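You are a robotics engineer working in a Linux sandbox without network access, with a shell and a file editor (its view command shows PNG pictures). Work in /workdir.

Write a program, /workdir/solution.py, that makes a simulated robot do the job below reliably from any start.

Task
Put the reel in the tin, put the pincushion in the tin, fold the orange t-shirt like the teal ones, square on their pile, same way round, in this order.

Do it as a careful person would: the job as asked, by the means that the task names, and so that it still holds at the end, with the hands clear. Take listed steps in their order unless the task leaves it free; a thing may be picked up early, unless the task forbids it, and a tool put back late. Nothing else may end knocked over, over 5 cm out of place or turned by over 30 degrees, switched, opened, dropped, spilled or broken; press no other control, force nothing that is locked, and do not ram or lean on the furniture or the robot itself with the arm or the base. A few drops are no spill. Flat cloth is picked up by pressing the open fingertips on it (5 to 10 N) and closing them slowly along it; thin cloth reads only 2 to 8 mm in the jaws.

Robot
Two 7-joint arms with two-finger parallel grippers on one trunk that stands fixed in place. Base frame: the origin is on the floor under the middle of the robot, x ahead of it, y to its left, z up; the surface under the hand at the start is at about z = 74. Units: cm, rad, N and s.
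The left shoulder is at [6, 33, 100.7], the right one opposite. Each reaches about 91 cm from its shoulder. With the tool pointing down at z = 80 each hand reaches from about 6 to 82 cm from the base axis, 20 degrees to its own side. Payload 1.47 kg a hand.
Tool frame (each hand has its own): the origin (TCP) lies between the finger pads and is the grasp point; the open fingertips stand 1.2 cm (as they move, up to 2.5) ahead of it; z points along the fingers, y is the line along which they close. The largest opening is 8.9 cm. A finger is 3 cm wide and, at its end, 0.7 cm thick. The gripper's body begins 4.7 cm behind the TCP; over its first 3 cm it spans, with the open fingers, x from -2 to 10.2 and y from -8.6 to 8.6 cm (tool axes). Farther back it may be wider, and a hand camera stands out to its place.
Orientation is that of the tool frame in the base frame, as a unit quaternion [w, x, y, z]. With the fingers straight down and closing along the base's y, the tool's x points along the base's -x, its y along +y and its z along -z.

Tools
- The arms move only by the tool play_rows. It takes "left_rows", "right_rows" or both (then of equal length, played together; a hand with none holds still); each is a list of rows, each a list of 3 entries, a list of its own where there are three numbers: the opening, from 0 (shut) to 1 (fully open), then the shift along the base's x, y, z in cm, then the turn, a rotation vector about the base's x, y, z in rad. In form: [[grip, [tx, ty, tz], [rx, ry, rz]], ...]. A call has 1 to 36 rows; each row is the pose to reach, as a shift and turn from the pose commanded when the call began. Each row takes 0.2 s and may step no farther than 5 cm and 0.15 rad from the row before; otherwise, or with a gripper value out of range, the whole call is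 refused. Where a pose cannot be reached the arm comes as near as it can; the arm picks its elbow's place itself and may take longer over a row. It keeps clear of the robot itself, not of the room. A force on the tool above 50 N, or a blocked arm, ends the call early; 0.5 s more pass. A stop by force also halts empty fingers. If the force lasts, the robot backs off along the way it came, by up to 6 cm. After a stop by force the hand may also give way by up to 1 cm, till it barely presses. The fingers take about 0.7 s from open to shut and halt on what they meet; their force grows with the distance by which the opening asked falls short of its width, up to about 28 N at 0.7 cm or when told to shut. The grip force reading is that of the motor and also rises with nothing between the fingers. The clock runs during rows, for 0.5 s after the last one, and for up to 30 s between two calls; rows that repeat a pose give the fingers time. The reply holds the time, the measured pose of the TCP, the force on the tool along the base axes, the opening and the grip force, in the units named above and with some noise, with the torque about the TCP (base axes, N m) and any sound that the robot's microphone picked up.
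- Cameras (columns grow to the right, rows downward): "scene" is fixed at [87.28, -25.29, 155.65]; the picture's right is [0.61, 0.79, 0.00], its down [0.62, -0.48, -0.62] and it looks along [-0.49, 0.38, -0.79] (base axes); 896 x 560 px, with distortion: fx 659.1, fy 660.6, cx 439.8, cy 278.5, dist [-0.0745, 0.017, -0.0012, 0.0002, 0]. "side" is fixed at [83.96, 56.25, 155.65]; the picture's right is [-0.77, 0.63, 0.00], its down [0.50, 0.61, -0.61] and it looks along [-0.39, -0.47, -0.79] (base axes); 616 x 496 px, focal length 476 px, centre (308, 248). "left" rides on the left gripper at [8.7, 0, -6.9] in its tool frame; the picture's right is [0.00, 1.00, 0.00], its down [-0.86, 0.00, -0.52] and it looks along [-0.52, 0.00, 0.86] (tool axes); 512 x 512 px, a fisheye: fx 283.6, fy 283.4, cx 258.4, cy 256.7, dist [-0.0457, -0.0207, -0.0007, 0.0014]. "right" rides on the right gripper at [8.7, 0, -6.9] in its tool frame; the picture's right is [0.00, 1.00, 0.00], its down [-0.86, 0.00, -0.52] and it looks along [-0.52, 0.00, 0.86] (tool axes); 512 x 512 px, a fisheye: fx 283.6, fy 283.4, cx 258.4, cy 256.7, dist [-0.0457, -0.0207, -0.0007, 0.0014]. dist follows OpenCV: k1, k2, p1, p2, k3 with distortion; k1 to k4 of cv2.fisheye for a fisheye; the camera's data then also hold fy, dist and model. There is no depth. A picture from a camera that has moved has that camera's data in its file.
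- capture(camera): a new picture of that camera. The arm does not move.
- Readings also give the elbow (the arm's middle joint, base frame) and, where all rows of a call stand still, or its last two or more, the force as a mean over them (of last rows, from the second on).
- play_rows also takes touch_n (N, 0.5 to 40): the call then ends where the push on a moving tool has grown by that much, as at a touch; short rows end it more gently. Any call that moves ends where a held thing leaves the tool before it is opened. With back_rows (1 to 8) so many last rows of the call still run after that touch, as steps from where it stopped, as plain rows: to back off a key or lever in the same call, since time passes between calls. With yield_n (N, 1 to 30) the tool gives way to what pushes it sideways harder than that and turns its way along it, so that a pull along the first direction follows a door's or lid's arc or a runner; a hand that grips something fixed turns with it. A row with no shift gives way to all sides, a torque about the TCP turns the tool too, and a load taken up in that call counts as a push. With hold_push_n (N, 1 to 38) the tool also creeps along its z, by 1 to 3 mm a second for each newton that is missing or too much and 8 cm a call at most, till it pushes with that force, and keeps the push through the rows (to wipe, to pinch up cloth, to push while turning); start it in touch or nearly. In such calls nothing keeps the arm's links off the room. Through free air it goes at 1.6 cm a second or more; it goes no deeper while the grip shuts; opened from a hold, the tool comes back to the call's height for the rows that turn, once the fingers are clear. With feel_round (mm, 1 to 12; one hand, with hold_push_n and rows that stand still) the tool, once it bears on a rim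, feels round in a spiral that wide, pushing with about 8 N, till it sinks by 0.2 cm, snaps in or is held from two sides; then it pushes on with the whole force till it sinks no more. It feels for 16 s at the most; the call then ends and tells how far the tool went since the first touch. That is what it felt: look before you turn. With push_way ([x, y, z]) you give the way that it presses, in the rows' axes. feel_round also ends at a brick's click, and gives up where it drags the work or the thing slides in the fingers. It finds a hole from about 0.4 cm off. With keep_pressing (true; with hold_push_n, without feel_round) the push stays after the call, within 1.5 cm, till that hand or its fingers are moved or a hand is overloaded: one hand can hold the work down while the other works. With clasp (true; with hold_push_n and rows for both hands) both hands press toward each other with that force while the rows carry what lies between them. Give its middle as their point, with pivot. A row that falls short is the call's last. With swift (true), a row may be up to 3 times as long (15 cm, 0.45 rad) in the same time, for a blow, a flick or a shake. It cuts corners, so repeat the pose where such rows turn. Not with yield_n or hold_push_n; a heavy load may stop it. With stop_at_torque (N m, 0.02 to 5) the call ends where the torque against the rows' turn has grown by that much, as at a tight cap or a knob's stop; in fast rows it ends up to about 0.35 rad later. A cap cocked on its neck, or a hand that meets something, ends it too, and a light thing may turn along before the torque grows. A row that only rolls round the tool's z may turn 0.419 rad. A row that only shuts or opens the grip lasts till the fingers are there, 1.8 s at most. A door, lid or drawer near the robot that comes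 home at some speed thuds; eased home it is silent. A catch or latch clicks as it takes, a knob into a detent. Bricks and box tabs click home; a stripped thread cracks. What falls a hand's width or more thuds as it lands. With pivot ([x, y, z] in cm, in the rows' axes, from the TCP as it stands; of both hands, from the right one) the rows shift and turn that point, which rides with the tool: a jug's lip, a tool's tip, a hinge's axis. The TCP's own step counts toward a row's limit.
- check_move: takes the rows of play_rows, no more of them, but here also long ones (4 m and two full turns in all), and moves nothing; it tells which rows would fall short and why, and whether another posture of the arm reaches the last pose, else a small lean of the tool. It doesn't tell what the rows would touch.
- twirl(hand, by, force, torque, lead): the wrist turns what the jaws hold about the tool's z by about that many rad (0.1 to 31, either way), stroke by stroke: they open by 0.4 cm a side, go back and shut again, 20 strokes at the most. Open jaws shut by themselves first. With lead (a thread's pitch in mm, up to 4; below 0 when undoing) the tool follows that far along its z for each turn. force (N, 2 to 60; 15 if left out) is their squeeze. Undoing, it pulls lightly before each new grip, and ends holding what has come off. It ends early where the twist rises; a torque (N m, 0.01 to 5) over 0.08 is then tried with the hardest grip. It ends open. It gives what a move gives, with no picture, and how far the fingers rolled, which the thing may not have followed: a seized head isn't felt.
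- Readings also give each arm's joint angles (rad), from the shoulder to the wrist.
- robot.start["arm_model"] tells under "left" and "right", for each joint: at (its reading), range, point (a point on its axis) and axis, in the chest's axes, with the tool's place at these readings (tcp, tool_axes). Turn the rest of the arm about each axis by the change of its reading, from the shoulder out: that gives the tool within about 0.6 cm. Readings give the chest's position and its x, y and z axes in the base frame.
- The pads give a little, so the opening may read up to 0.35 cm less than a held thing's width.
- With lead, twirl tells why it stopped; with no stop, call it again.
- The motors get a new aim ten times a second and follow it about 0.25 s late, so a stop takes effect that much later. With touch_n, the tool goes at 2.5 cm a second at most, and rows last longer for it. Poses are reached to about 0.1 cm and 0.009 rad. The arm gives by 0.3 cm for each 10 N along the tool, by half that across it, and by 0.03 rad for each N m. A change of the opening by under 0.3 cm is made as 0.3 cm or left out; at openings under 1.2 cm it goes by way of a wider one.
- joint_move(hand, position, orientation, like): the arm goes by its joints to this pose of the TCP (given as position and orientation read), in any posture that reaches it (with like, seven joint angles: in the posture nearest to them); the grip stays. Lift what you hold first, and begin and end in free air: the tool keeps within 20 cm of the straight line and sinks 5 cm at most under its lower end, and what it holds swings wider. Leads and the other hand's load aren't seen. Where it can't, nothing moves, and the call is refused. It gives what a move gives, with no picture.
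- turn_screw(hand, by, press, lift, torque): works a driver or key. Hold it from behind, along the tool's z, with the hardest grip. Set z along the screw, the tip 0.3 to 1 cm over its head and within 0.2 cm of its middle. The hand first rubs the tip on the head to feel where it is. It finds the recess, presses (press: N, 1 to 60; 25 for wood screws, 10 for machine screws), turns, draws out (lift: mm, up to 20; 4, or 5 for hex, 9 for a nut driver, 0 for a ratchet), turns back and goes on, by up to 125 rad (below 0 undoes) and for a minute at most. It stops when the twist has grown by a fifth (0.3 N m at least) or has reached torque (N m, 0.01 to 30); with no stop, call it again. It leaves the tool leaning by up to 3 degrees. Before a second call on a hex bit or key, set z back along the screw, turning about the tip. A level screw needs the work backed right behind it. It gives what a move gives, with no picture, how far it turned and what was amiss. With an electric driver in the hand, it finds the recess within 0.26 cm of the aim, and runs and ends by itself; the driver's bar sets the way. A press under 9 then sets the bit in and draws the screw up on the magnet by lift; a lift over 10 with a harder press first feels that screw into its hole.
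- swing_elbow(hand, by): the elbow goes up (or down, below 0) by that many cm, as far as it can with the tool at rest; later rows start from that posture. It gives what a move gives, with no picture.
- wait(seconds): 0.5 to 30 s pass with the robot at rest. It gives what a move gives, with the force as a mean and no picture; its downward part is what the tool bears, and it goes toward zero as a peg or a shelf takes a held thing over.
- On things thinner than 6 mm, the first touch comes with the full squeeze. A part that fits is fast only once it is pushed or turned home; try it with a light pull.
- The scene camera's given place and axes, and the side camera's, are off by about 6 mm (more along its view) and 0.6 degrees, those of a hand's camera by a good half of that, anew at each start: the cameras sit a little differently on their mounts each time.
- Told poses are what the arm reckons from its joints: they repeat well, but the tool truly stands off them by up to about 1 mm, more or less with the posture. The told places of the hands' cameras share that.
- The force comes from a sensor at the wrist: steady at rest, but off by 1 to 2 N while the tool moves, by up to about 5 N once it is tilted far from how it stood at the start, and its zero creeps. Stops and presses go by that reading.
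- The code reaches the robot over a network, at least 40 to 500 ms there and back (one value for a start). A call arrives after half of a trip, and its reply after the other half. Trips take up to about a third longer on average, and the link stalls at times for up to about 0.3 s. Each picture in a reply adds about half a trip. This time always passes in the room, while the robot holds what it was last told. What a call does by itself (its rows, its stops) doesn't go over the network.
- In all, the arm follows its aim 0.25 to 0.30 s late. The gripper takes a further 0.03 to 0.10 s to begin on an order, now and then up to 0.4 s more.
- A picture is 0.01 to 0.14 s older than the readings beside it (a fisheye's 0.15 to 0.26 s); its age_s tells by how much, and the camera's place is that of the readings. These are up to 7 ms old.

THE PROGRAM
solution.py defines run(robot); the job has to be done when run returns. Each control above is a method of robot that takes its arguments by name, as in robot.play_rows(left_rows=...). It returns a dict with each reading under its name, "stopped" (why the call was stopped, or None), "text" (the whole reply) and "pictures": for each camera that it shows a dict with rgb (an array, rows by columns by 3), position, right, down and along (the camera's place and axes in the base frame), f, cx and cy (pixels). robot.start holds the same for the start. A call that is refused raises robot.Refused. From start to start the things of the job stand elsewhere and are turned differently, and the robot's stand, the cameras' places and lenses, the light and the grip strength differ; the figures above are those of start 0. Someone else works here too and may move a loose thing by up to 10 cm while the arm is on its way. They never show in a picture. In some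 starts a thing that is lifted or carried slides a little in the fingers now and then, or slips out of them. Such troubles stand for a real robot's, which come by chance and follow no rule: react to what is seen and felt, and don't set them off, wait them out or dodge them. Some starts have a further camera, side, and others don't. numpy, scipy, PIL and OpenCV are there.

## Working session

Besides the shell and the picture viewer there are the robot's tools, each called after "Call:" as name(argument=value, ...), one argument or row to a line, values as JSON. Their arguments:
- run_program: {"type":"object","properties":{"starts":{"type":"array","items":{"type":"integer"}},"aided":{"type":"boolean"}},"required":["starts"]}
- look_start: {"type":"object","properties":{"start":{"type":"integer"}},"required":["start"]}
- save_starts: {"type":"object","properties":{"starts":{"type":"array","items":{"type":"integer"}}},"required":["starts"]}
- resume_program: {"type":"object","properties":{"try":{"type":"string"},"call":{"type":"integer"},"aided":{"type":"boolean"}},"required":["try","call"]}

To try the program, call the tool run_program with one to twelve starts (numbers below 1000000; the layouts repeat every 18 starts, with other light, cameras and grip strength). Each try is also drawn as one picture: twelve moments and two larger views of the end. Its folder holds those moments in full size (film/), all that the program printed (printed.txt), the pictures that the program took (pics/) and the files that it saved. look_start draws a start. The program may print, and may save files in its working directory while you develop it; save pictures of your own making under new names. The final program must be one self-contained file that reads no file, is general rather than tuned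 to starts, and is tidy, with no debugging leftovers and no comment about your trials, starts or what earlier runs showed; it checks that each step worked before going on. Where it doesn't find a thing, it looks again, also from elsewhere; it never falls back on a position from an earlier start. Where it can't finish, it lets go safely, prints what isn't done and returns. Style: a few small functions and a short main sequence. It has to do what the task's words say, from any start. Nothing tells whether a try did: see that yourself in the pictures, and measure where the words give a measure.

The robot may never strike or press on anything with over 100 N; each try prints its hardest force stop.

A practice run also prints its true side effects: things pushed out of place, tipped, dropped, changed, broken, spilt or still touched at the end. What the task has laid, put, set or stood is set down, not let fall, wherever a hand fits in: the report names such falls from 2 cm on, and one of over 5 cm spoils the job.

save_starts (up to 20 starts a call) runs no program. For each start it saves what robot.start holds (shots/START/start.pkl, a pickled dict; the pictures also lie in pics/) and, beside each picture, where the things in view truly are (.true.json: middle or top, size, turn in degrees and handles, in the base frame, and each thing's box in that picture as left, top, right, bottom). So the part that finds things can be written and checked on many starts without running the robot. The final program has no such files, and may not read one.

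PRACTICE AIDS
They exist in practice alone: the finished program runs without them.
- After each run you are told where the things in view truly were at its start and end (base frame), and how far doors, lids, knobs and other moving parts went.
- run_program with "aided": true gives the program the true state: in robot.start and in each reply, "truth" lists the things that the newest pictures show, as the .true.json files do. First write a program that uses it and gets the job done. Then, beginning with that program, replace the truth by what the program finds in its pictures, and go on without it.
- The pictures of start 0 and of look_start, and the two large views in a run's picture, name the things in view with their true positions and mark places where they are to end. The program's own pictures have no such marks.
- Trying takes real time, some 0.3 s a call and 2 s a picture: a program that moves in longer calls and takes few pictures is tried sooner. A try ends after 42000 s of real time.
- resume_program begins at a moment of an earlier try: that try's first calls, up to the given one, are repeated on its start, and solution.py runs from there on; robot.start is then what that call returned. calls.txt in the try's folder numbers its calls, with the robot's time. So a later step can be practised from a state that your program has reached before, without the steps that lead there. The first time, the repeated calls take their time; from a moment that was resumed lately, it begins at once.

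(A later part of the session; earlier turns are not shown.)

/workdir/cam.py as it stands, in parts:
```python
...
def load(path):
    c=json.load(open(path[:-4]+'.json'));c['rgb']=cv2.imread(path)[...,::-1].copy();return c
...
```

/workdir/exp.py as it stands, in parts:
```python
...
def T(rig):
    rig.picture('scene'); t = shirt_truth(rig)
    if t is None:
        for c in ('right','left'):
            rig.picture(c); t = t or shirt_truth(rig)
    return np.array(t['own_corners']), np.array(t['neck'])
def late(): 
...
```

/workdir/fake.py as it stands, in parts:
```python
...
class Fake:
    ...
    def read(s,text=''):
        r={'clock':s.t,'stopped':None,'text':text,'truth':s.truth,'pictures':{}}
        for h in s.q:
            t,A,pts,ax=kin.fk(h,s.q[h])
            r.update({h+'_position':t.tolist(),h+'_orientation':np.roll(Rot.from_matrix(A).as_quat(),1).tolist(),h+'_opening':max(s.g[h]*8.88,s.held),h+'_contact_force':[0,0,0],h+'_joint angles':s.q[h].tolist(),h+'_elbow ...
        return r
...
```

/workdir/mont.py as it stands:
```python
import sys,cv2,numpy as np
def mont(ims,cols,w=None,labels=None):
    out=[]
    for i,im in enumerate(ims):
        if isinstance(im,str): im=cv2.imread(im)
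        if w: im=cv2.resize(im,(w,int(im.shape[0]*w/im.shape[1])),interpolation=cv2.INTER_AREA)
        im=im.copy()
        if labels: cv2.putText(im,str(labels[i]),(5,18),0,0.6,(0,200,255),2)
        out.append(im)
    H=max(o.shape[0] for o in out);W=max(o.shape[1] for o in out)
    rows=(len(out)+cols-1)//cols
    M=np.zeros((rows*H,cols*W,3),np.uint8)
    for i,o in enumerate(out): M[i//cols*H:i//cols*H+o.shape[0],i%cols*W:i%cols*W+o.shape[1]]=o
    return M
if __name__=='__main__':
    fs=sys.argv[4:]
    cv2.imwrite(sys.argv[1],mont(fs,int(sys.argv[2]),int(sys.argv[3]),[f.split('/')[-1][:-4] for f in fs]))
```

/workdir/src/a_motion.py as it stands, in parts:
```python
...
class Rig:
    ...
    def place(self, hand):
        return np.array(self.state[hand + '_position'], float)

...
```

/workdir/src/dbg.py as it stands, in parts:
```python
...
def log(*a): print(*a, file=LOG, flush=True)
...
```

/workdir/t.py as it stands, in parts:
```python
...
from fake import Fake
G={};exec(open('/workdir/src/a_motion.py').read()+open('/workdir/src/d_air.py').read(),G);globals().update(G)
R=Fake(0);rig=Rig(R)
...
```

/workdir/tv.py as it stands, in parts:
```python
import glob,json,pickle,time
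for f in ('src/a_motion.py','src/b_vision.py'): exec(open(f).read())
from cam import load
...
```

View /workdir/runs/007_start1/film.png

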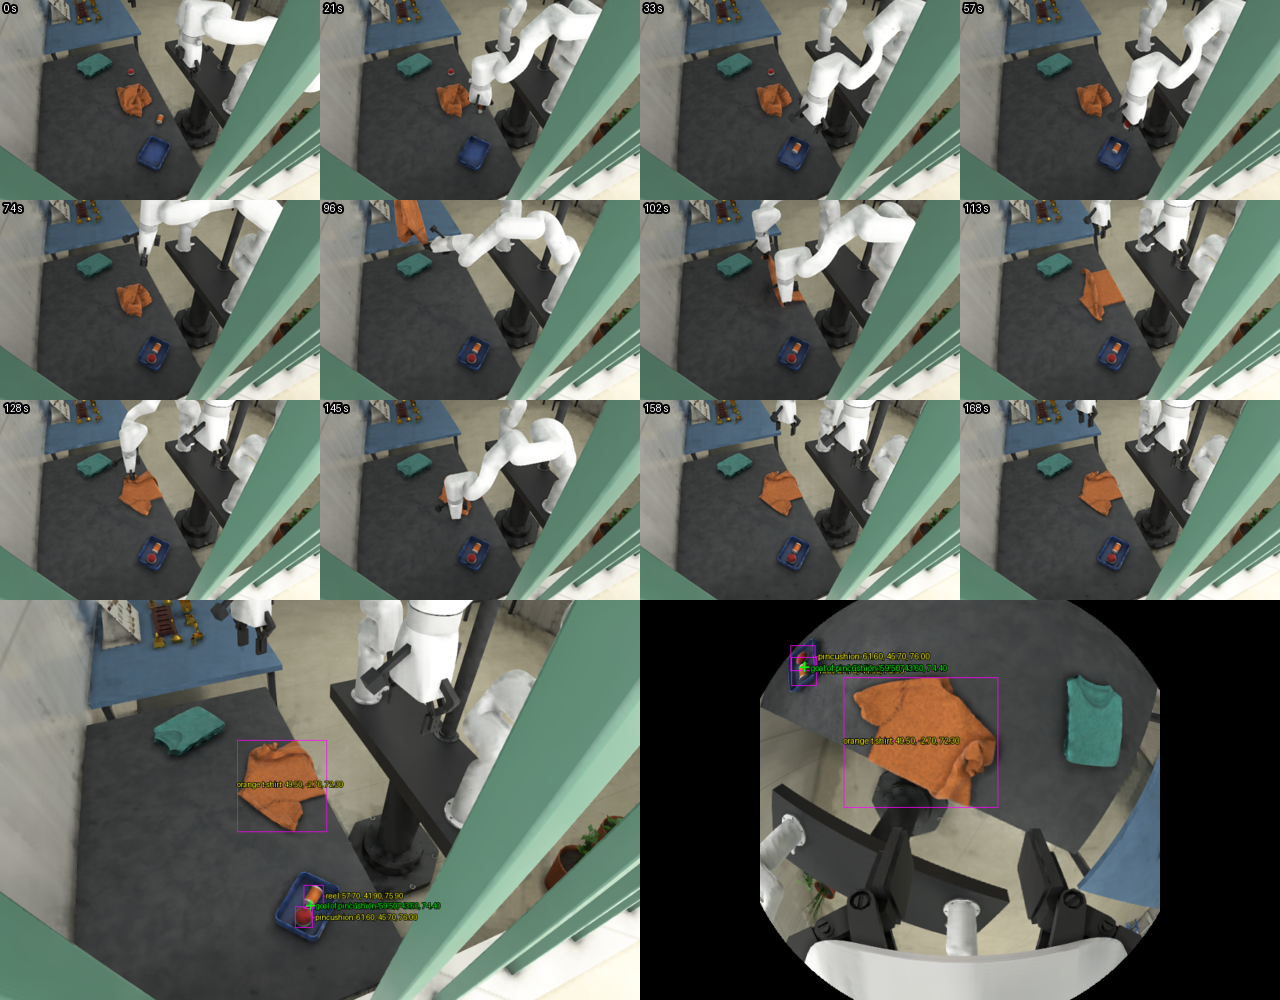

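```bash
cd /workdir; fs=""; L=""; for s in 0 1 12 6 7 9 17 15 2 11; do f=$(grep "pic .*look_at_shirt" runs/007_start$s/log.txt | head -1 | awk '{print $3}'); fs="$fs runs/007_start$s/$f.png"; done; python3 - $fs <<'E'
import sys,cv2,json,numpy as np
from mont import mont
G={};exec(open('src/a_motion.py').read()+open('src/b_vision.py').read(),G)
ims=[];lab=[]
for f in sys.argv[1:]:
    m=json.load(open(f[:-4]+'.json'));m['rgb']=cv2.imread(f)
    T=m['truth']
    c=np.array(T['neck']) if T and T['neck'][2]>70 else np.array([55,0,74.])
    c=np.mean(T['own_corners'][2:],0) if T and T['neck'][2]>70 else c
    v=G['Map'](m,G['at'](c,74.6),32,.15,rows=(-1,0,0),columns=(0,-1,0));im=v.rgb.copy()
    if T:
        for k,p in enumerate(T['own_corners']+[T['neck']]):
            i=((np.array(p)-v.origin)@v.axes.T/v.cell).astype(int);cv2.putText(im,'0123N'[k],(i[1]-4,i[0]+4),0,.5,(255,255,255),1)
    ims.append(im);lab.append(f.split('/')[1][9:])
cv2.imwrite('view/a.png',mont(ims,4,None,lab))
E
```

```text
(no output)
```

View /workdir/view/a.png

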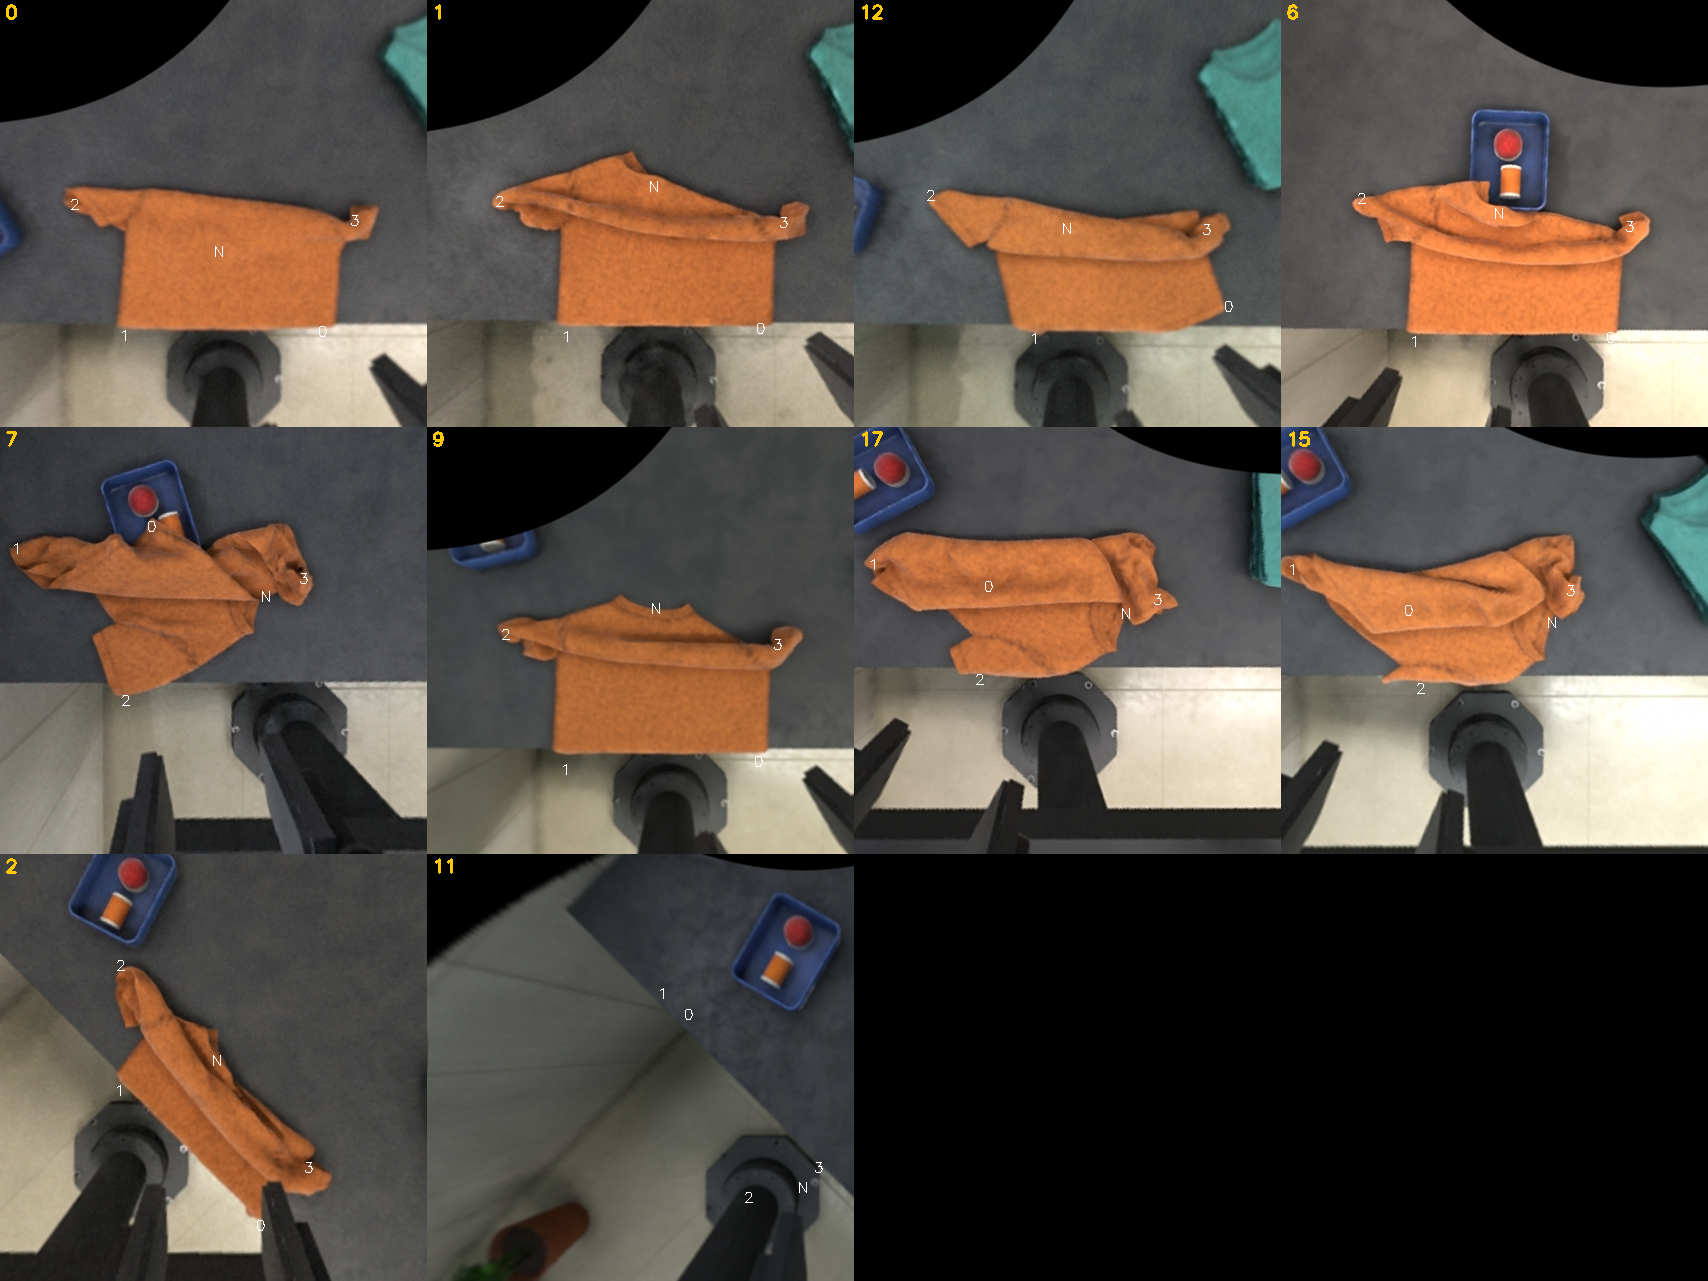

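```bash
cd /workdir; cat > ortho.py <<'E'
"""ortho.py out cols half cell file... : top-down redraw of hand pictures with truth marks"""
import sys,cv2,json,numpy as np
from mont import mont
G={};exec(open('/workdir/src/a_motion.py').read()+open('/workdir/src/b_vision.py').read(),G)
def load(f):
    m=json.load(open(f[:-4]+'.json'));m['rgb']=cv2.imread(f);return m
def ortho(f,half=32,cell=.15,z=74.6,c=None):
    m=load(f);T=m.get('truth')
    if c is None:
        c=np.array(m['position'])+np.array(m['along'])*(m['position'][2]-74)/max(-m['along'][2],.3)
        if T and T['neck'][2]>70:c=np.mean(T['own_corners']+[T['neck']],0)
    v=G['Map'](m,G['at'](c,z),half,cell,rows=(-1,0,0),columns=(0,-1,0));im=v.rgb.copy()
    if T:
        for k,p in enumerate(T['own_corners']+[T['neck']]):
            i=((np.array(p)-v.origin)@v.axes.T/v.cell).astype(int);cv2.putText(im,'0123N'[k],(int(i[1])-4,int(i[0])+4),0,.45,(255,255,255),1)
    return im
if __name__=='__main__':
    fs=sys.argv[5:]
    cv2.imwrite(sys.argv[1],mont([ortho(f,float(sys.argv[3]),float(sys.argv[4])) for f in fs],int(sys.argv[2]),None,[f.split('/')[-2][9:]+' '+f.split('/')[-1][:4] for f in fs]))
E
grep -v TEXT runs/007_start1/log.txt | tail -38 | sed -E 's/ e=[^]]*\]//g' | cut -c1-230; ls runs/007_start1/film runs/007_start9/film | tr '\n' ' '
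```

```text
#69 pic c069_scene ['T:844', 'job:894'] [[[41.1, -16.4, 61.3], [41.1, 11.6, 60.9], [43.8, 22.7, 75.9], [44.1, -19.9, 74.7]], [49.7, -0.1, 74.1], 0.25, 78.5]
#70 play_ 7 ['job:895', 'run:872'] t=106.6 r=1591 L[58.6,22.5,77.0] F[-0.4,-2.4,0.2] o=0.28 R[59.0,-19.4,77.0] F[0.3,2.7,-0.3] o=0.53
#71 play_ 3 ['job:896', 'run:872'] t=108.7 r=1662 L[58.5,24.6,85.8] F[-0.2,0.2,0.1] o=3.47 R[59.0,-21.6,86.0] F[0.4,-0.2,0.2] o=3.53
#72 play_ 17 ['look_at_shirt:782', 'job:898'] t=113.5 r=1672 L[37.0,36.0,120.1] F[-0.2,0.1,-0.1] o=8.88 R[48.8,-5.6,110.0] F[0.0,0.5,0.6] o=3.53
#73 pic c073_right ['look_at_shirt:782', 'job:898'] [[[41.4, -16.0, 62.3], [40.2, 13.2, 62.8], [60.4, 23.2, 75.7], [57.2, -19.4, 74.4]], [62.7, 0.1, 74.2], 0.53, 78.1]
#74 pic c074_scene ['T:844', 'job:898'] [[[41.4, -16.0, 62.3], [40.2, 13.2, 62.8], [60.4, 23.2, 75.7], [57.2, -19.4, 74.4]], [62.7, 0.1, 74.2], 0.53, 78.1]
FRAME [25.9  5.7 74. ] [ 0.96 -0.29  0.  ] neck [36.8  5.2] res [1.8 2.9 3.9]
sleeve 31.66299901222504 18.54658250367452
#75 play_ 9 ['pinch:793', 'side_fold:861'] t=116.9 r=1684 R[51.3,-19.9,82.4] F[0.3,0.3,0.2] o=4.45
#76 play_ 4 ['pinch:794', 'side_fold:861'] t=119.1 r=1742 R[51.4,-19.8,76.6] F[0.3,0.7,4.5] o=0.0
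PINCH MISSED
#77 play_ 1 ['side_fold:862', 'job:904'] t=119.9 r=1769 R[51.3,-20.0,80.2] F[-0.1,-0.1,-0.2] o=4.4
#78 play_ 1 ['pinch:793', 'side_fold:861'] t=120.7 r=1790 R[51.7,-18.7,82.3] F[0.5,0.2,-0.2] o=4.4
#79 play_ 7 ['pinch:794', 'side_fold:861'] t=124.7 r=1918 R[52.0,-18.5,76.6] F[0.5,1.2,8.4] o=0.36
#80 play_ 12 ['side_fold:868', 'job:904'] t=128.0 r=2034 R[55.9,-3.7,85.3] F[0.3,-0.2,-0.7] o=4.03
#81 pic c081_scene ['T:844', 'job:904'] [[[41.1, -19.1, 65.3], [41.0, 8.6, 57.3], [56.2, 20.4, 75.3], [52.2, -8.8, 77.4]], [63.0, -0.9, 74.2], 0.46, 79.7]
sleeve 28.920522087721697 27.722524692921265
#82 play_ 24 ['pinch:793', 'side_fold:861'] t=133.6 r=2078 L[61.2,22.7,82.4] F[0.3,0.1,0.6] o=4.45 R[37.0,-43.9,120.1] F[0.2,0.4,0.0] o=8.88
#83 play_ 4 ['pinch:794', 'side_fold:861'] t=135.6 r=2082 L[61.1,22.7,76.4] F[-0.8,0.4,3.1] o=0.0
PINCH MISSED
#84 play_ 1 ['side_fold:862', 'job:904'] t=136.6 r=2085 L[61.1,22.7,80.3] F[-0.1,0.3,0.1] o=4.4
#85 play_ 1 ['pinch:793', 'side_fold:861'] t=137.3 r=2087 L[60.8,21.5,82.2] F[-0.2,0.1,0.0] o=4.4
#86 play_ 7 ['pinch:794', 'side_fold:861'] t=145.2 r=2103 L[60.9,21.4,76.4] F[-0.4,-0.3,4.1] o=0.0
PINCH MISSED
#87 play_ 1 ['side_fold:862', 'job:904'] t=146.5 r=2106 L[60.8,21.5,80.3] F[0.0,0.1,0.1] o=4.4
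#88 play_ 20 ['side_fold:868', 'job:904'] t=151.5 r=2174 L[51.0,-11.3,85.9] F[0.4,0.0,0.1] o=4.0
#89 pic c089_scene ['T:844', 'job:904'] [[[41.5, -18.9, 62.7], [41.1, 9.0, 57.3], [56.2, 20.3, 75.3], [50.6, -12.7, 76.4]], [62.6, -1.8, 74.2], 0.48, 79.5]
#90 play_ 23 ['look_at_shirt:782', 'job:905'] t=157.6 r=2203 L[37.0,35.9,120.0] F[0.1,0.2,0.1] o=8.88 R[45.5,-6.5,110.0] F[-0.4,0.7,0.6] o=8.88
#91 pic c091_right ['look_at_shirt:782', 'job:905'] [[[41.6, -18.9, 62.7], [41.1, 9.0, 57.3], [56.2, 20.3, 75.3], [50.6, -12.7, 76.5]], [62.6, -1.8, 74.2], 0.48, 79.5]
#92 pic c092_scene ['T:844', 'job:905'] [[[41.6, -18.9, 62.7], [41.1, 9.0, 57.3], [56.2, 20.3, 75.3], [50.6, -12.7, 76.5]], [62.6, -1.8, 74.2], 0.48, 79.5]
#93 play_ 9 ['job:917', 'run:872'] t=161.1 r=2212 R[58.8,-4.0,84.0] F[-0.9,0.4,0.4] o=5.99
#94 play_ 2 ['job:917', 'run:872'] t=162.1 r=2219 R[58.8,-4.1,78.0] F[-1.5,0.6,0.8] o=5.99
#95 play_ 8 ['job:918', 'run:872'] t=164.4 r=2242 R[77.3,-9.8,77.2] F[-1.2,0.5,0.5] o=5.99
#96 play_ 2 ['job:919', 'run:872'] t=165.4 r=2243 R[77.2,-9.8,85.2] F[-1.6,0.6,-0.1] o=5.99
#97 play_ 9 ['look_at_shirt:782', 'job:921'] t=167.8 r=2247 R[54.7,-8.5,115.8] F[0.0,0.3,-0.6] o=5.99
#98 pic c098_right ['look_at_shirt:782', 'job:921'] [[[41.6, -18.9, 62.7], [41.1, 9.0, 57.3], [56.2, 20.3, 75.3], [50.6, -12.6, 76.5]], [62.6, -1.8, 74.2], 0.48, 79.5]
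#99 pic c099_scene ['T:844', 'job:921'] [[[41.6, -18.9, 62.7], [41.1, 9.0, 57.3], [56.2, 20.3, 75.3], [50.6, -12.6, 76.5]], [62.6, -1.8, 74.2], 0.48, 79.5]
DRAG 19.27886589380706 [0. 0. 0.]
runs/007_start1/film: 00_0s.png 01_21s.png 02_33s.png 03_57s.png 04_74s.png 05_96s.png 06_102s.png 07_113s.png 08_128s.png 09_145s.png 10_158s.png 11_168s.png  runs/007_start9/film: 00_0s.png 01_22s.png 02_34s.png 03_52s.png 04_68s.png 05_86s.png 06_103s.png 07_117s.png 08_120s.png 09_139s.png 10_148s.png 11_166s.png 
```

```bash
cd /workdir; R=runs/007_start1; python3 ortho.py view/a.png 3 32 .12 $R/c073_right.png $R/c091_right.png $R/c098_right.png; grep " pic " runs/007_start9/log.txt | tail -8 | cut -c1-200;  grep " pic " runs/007_start0/log.txt | tail -8 | cut -c1-200
```

```text
#65 pic c065_scene ['T:844', 'job:882'] [[[76.5, -11.2, 116.4], [70.2, -24.0, 100.2], [65.4, -17.1, 99.2], [72.1, -15.4, 142.8]], [72.3, -10.6, 122.7], 0.1, 147.1]
#67 pic c067_scene ['T:844', 'job:890'] [[[41.5, -15.8, 66.1], [40.0, 12.9, 65.8], [54.4, 21.7, 87.4], [55.1, -17.6, 86.0]], [57.2, 1.5, 81.1], 0.41, 90.5]
#69 pic c069_scene ['T:844', 'job:894'] [[[42.3, -15.5, 49.5], [42.7, 14.0, 49.2], [43.5, 21.8, 76.1], [44.2, -17.6, 74.6]], [51.2, 0.4, 74.2], 0.25, 79.2]
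#73 pic c073_right ['look_at_shirt:782', 'job:898'] [[[40.4, -14.8, 62.1], [39.1, 14.2, 62.7], [59.4, 23.2, 75.1], [57.9, -17.6, 74.6]], [63.3, 0.7, 74.2], 0.51, 78.7]
#74 pic c074_scene ['T:844', 'job:898'] [[[40.4, -14.8, 62.1], [39.1, 14.2, 62.7], [59.4, 23.2, 75.1], [57.9, -17.6, 74.6]], [63.3, 0.7, 74.2], 0.51, 78.7]
#78 pic c078_scene ['T:844', 'job:904'] [[[41.2, -16.3, 61.4], [40.2, 12.2, 60.8], [57.3, 22.3, 75.2], [56.6, -18.4, 74.7]], [63.1, 0.1, 74.2], 0.5, 78.4]
#85 pic c085_scene ['T:844', 'job:904'] [[[43.7, -32.6, 0.3], [39.0, -10.8, 0.2], [34.1, -3.1, 0.4], [47.8, -12.3, 0.1]], [39.3, 6.9, 3.6], 0.29, 5.0]
#87 pic c087_right ['look_at_shirt:782', 'job:905'] [[[43.7, -32.6, 0.3], [39.0, -10.8, 0.2], [34.1, -3.1, 0.4], [47.8, -12.3, 0.1]], [39.3, 6.9, 3.7], 0.29, 4.9]
#56 pic c056_right ['take_heap:647', 'job:877'] [[[66.3, -7.7, 74.1], [64.6, -1.2, 74.1], [63.5, 2.9, 74.5], [69.1, -15.4, 74.1]], [67.9, 4.5, 74.1], 0.24, 81.3]
#60 pic c060_left ['lowest_tip:674', 'job:880'] [[[78.8, -13.9, 116.6], [69.1, -23.6, 100.5], [67.4, -12.2, 100.4], [72.2, -15.3, 143.1]], [75.6, -13.6, 122.2], 0.12, 147.2]
#62 pic c062_left ['lowest_tip:682', 'job:880'] [[[79.0, -14.0, 116.7], [69.3, -23.6, 100.5], [67.9, -12.3, 100.4], [72.2, -15.3, 143.0]], [75.9, -13.7, 122.2], 0.12, 147.1]
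#65 pic c065_scene ['T:844', 'job:882'] [[[79.3, -14.2, 116.7], [69.9, -24.0, 100.5], [68.3, -13.4, 99.2], [72.2, -15.3, 143.0]], [75.9, -14.4, 121.7], 0.1, 147.1]
#67 pic c067_scene ['T:844', 'job:890'] [[[40.9, -16.2, 67.1], [40.5, 12.7, 68.6], [54.6, 21.2, 85.5], [54.7, -21.4, 85.8]], [54.3, -1.4, 79.2], 0.4, 89.1]
#69 pic c069_scene ['T:844', 'job:894'] [[[42.2, -16.0, 50.4], [42.4, 12.7, 52.6], [44.0, 21.3, 74.2], [44.0, -21.7, 74.5]], [49.9, -1.8, 74.1], 0.24, 78.2]
#73 pic c073_right ['look_at_shirt:782', 'job:898'] [[[40.8, -16.8, 62.3], [40.1, 12.9, 64.5], [59.8, 20.4, 74.1], [57.4, -21.5, 74.5]], [52.7, -1.2, 74.2], 0.48, 77.5]
#74 pic c074_scene ['T:844', 'job:898'] [[[40.8, -16.8, 62.3], [40.1, 12.9, 64.5], [59.8, 20.4, 74.1], [57.4, -21.5, 74.5]], [52.7, -1.2, 74.2], 0.48, 77.5]
```

View /workdir/view/a.png

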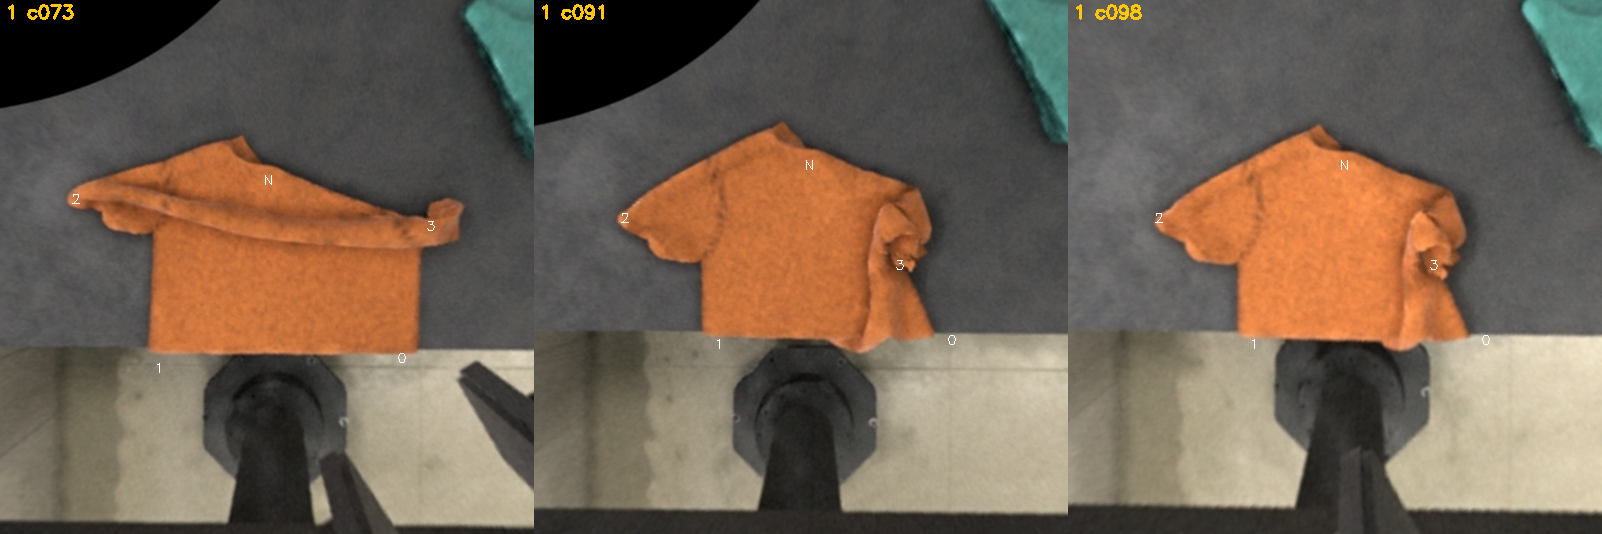

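```bash
cd /workdir
python3 - <<'E'
import re,cv2,json,numpy as np
from mont import mont
import ortho
ims=[];lab=[]
for s in (0,1,12,6,9,2,11,7,17,15,14,16):
    L=open(f'runs/007_start{s}/log.txt').read().split('\n')
    i=[k for k,l in enumerate(L) if ' pic ' in l and 'take_heap' in l][-1]
    f=f'runs/007_start{s}/'+L[i].split()[2]+'.png'
    pl=[l for l in L[i:i+4] if 'play_' in l][1]
    p=np.array(json.loads(re.search(r' R(\[.*?\])',pl).group(1)));print(s,pl[pl.index(' R['):][:120])
    m=ortho.load(f);c=np.mean(m['truth']['own_corners'],0)
    im=ortho.ortho(f,20,.14,75,c);v=(np.array([c[0]+20-p[0],c[1]+20-p[1]])/.14).astype(int);cv2.circle(im,(int(v[1]),int(v[0])),4,(0,255,0),-1)
    g=[l for l in L if ' pic ' in l and 'lowest_tip' in l][0].split()[2]
    h=cv2.imread(f'runs/007_start{s}/{g}.png')[0:330,130:400];h=cv2.resize(h,(int(270*im.shape[0]/330),im.shape[0]))
    ims.append(np.hstack([im,h]));lab.append(s)
cv2.imwrite('view/a.png',mont(ims,3,None,lab))
E
```

```text
0  R[70.2,-15.7,76.9] F[0.0,-0.1,2.4] o=0.64 e=-25 q=[0.3,0.9,-0.1,1.3,0.1,1.0,1.3]
1  R[65.4,-2.9,76.8] F[-0.3,0.3,1.8] o=0.53 e=-23 q=[0.4,0.9,0.2,1.3,-0.2,1.0,1.6]
12  R[76.5,-5.7,77.0] F[-0.2,-0.9,6.5] o=0.68 e=-19 q=[0.5,1.2,0.0,0.9,-0.8,0.9,1.6]
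6  R[74.1,-16.9,76.8] F[0.2,-0.2,2.3] o=0.65 e=-24 q=[0.4,1.1,-0.3,0.9,0.3,1.1,1.1]
9  R[78.1,-23.3,77.0] F[0.8,-0.5,3.3] o=0.53 e=-27 q=[0.2,1.1,-0.1,1.0,-0.0,1.0,0.8]
2  R[59.5,-51.4,76.8] F[0.4,0.0,2.2] o=0.67 e=-37 q=[-0.1,0.6,-0.2,1.8,0.2,0.7,1.2]
11  R[54.7,-57.1,76.7] F[-0.1,-0.2,2.5] o=0.68 e=-40 q=[-0.3,0.5,-0.2,1.9,0.1,0.7,1.2]
7  R[70.0,1.4,77.0] F[-0.3,0.3,3.5] o=0.67 e=-21 q=[0.4,1.1,0.2,1.0,-0.2,1.0,0.1]
17  R[75.9,-3.2,77.2] F[0.7,-0.3,4.5] o=0.64 e=-23 q=[0.3,1.1,0.1,1.0,-0.1,0.8,0.1]
15  R[81.8,-1.8,77.2] F[-1.0,0.7,6.9] o=0.59 e=-23 q=[0.3,1.2,0.1,1.0,-0.1,0.3,0.1]
14  R[74.1,13.2,77.1] F[0.2,0.2,6.1] o=0.65 e=-18 q=[0.5,1.2,0.1,1.0,-0.2,0.3,0.1]
16  R[65.9,-7.9,76.8] F[-0.1,-0.3,2.5] o=0.63 e=-22 q=[0.4,0.9,-0.1,1.4,0.1,0.9,1.3]
```

View /workdir/view/a.png

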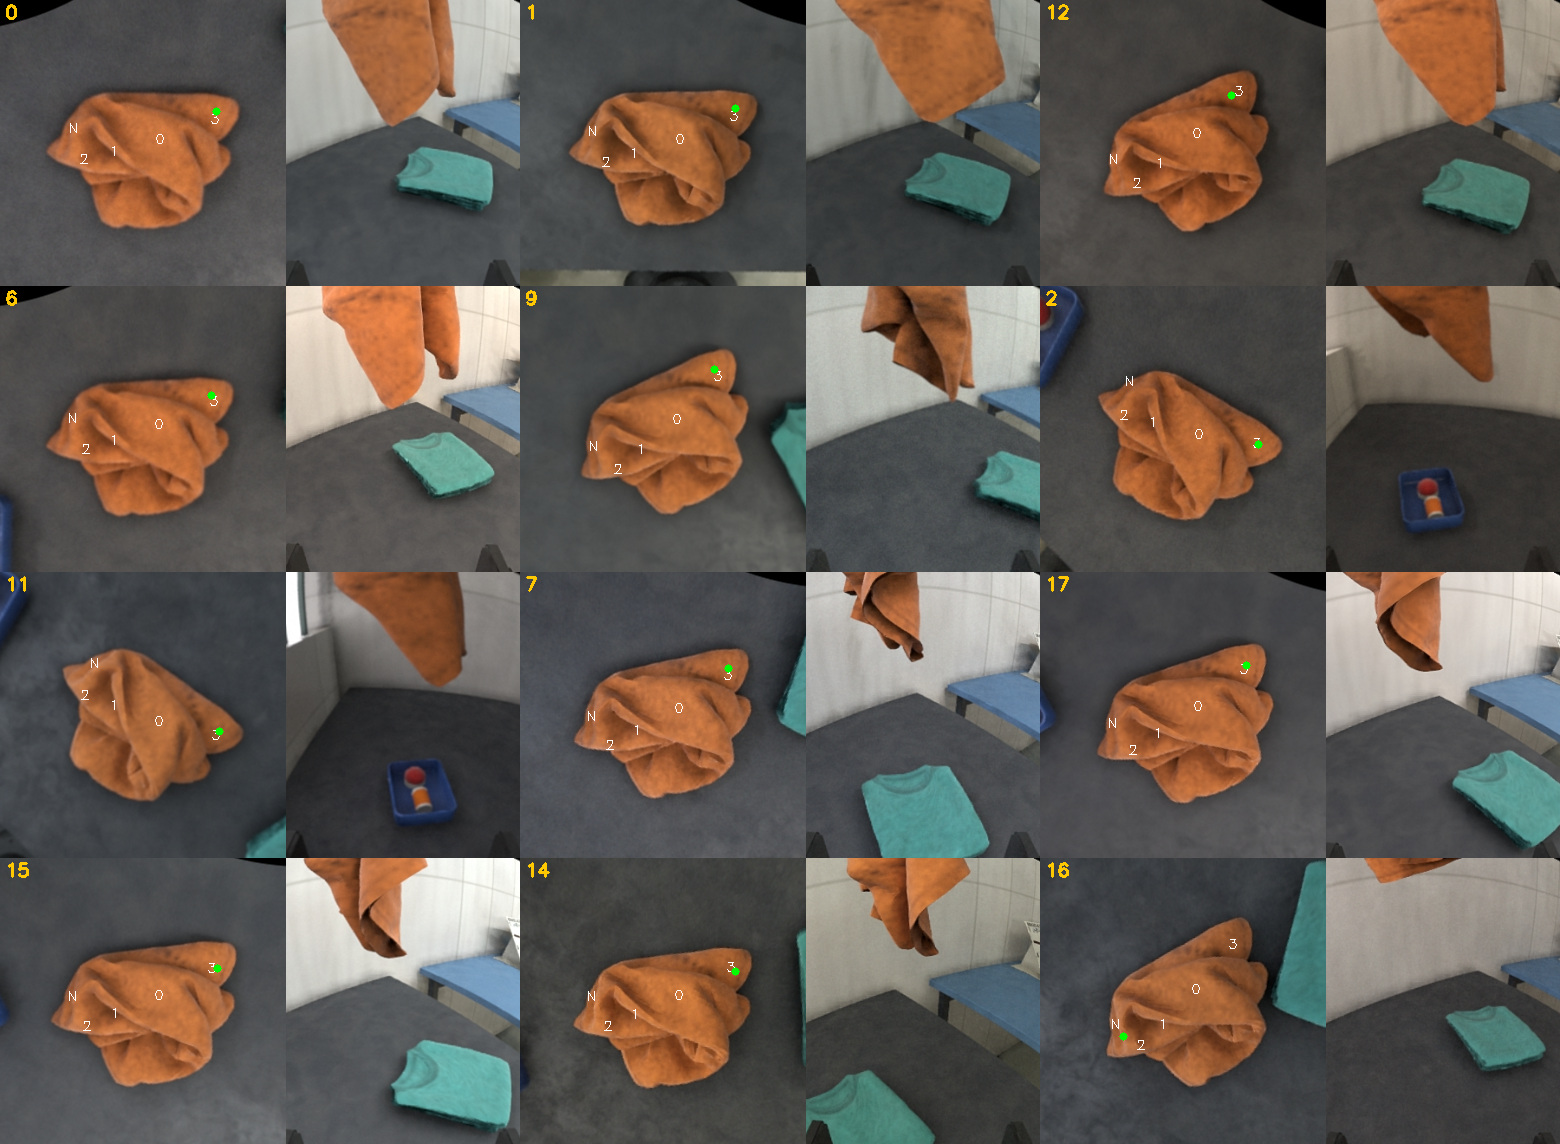

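```bash
cd /workdir; cat lay.py | head -30; python3 lay.py; ls -t view | head -3; python3 - <<'E'
import pickle,numpy as np
L=pickle.load(open('/workdir/layouts.pkl','rb'))
for i in range(18):
    o=L[i];w=o['inward'];l=np.array([-w[1],w[0],0]);f=lambda p:(round(float(np.dot(p,l))),round(float(np.dot(p,w)-o['near'])))
    print(i,round(np.degrees(np.arctan2(w[1],w[0]))),round(o['near']),'tin',f(o['tin'][0]),'pile',f(o['pile'][0]),round(np.degrees(np.arctan2(o['pile'][1]@l,o['pile'][1]@w))),'shL',f(np.array([6,33,0])),'shR',f(np.array([6,-33,0])),[k for k in o][:0])
E
```

```text
from tv import *
from mont import mont
L=pickle.load(open('layouts.pkl','rb'))
S=2.6
def px(p): return (int((75-p[1])*S),int((115-p[0])*S))
def poly(im,P,c,t=1): cv2.polylines(im,[np.array([px(p) for p in P])],True,c,t,cv2.LINE_AA)
def rect(m,w,a,b): return [m+w*a/2*i+across(w)*b/2*j for i,j in((1,1),(1,-1),(-1,-1),(-1,1))]
def draw(i):
    o=L[i];im=np.full((int(115*S),int(170*S),3),255,'u1')
    inw=o['inward'];l=across(inw)
    poly(im,[inw*o['near']+l*200,inw*o['near']-l*200],(0,0,0))
    for h,c in(('left',(0,0,255)),('right',(255,0,0))):
        for r in(72,82): cv2.circle(im,px(SHOULDER[h]),int(r*S),c,1,cv2.LINE_AA)
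        cv2.circle(im,px(SHOULDER[h]),3,c,-1)
    poly(im,rect(*o['tin']),(160,60,0),2);poly(im,rect(*o['pile']),(120,160,0),2)
    cv2.line(im,px(o['pile'][0]),px(o['pile'][0]+o['pile'][1]*11),(120,160,0),2)
    T=truth(i)
    if 'shirt' in T:
        poly(im,T['shirt']['corners'],(0,120,255),1);cv2.circle(im,px(T['shirt']['own_corners'][3]),3,(0,120,255),-1)
    return im
if __name__=='__main__':
    cv2.imwrite('view/m.png',mont([draw(i) for i in range(18)],4,None,list(range(18))))
m.png
a.png
b.png
0 0 42 tin (35, 16) pile (-37, 36) 34 shL (33, -35) shR (-33, -36) []
1 0 42 tin (43, 18) pile (-35, 34) 26 shL (33, -35) shR (-33, -36) []
2 -42 47 tin (37, 22) pile (-27, 36) -33 shL (29, -65) shR (-21, -21) []
3 1 42 tin (59, 23) pile (-2, 32) 19 shL (33, -35) shR (-33, -36) []
4 -44 52 tin (39, 14) pile (-26, 37) -26 shL (28, -70) shR (-20, -25) []
5 0 47 tin (34, 23) pile (-22, 33) 11 shL (33, -41) shR (-33, -41) []
6 0 42 tin (16, 11) pile (-36, 35) -11 shL (33, -36) shR (-33, -37) []
7 0 42 tin (47, 13) pile (-17, 27) -20 shL (33, -36) shR (-33, -37) []
8 1 47 tin (57, 15) pile (-4, 30) 33 shL (33, -40) shR (-33, -41) []
9 0 42 tin (25, 34) pile (-42, 22) 24 shL (33, -36) shR (-33, -36) []
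10 0 48 tin (53, 18) pile (-21, 28) -5 shL (33, -42) shR (-33, -42) []
11 -42 46 tin (31, 22) pile (-29, 31) -11 shL (29, -64) shR (-21, -20) []
12 0 42 tin (36, 18) pile (-31, 32) 29 shL (33, -36) shR (-33, -36) []
13 0 42 tin (57, 19) pile (-27, 19) 10 shL (33, -35) shR (-33, -36) []
14 0 42 tin (51, 18) pile (-4, 29) 4 shL (33, -36) shR (-33, -36) []
15 0 47 tin (36, 29) pile (-27, 20) 34 shL (33, -41) shR (-33, -41) []
16 0 42 tin (29, 23) pile (-38, 35) -15 shL (33, -36) shR (-33, -36) []
17 0 42 tin (31, 28) pile (-32, 23) 0 shL (33, -36) shR (-33, -37) []
```

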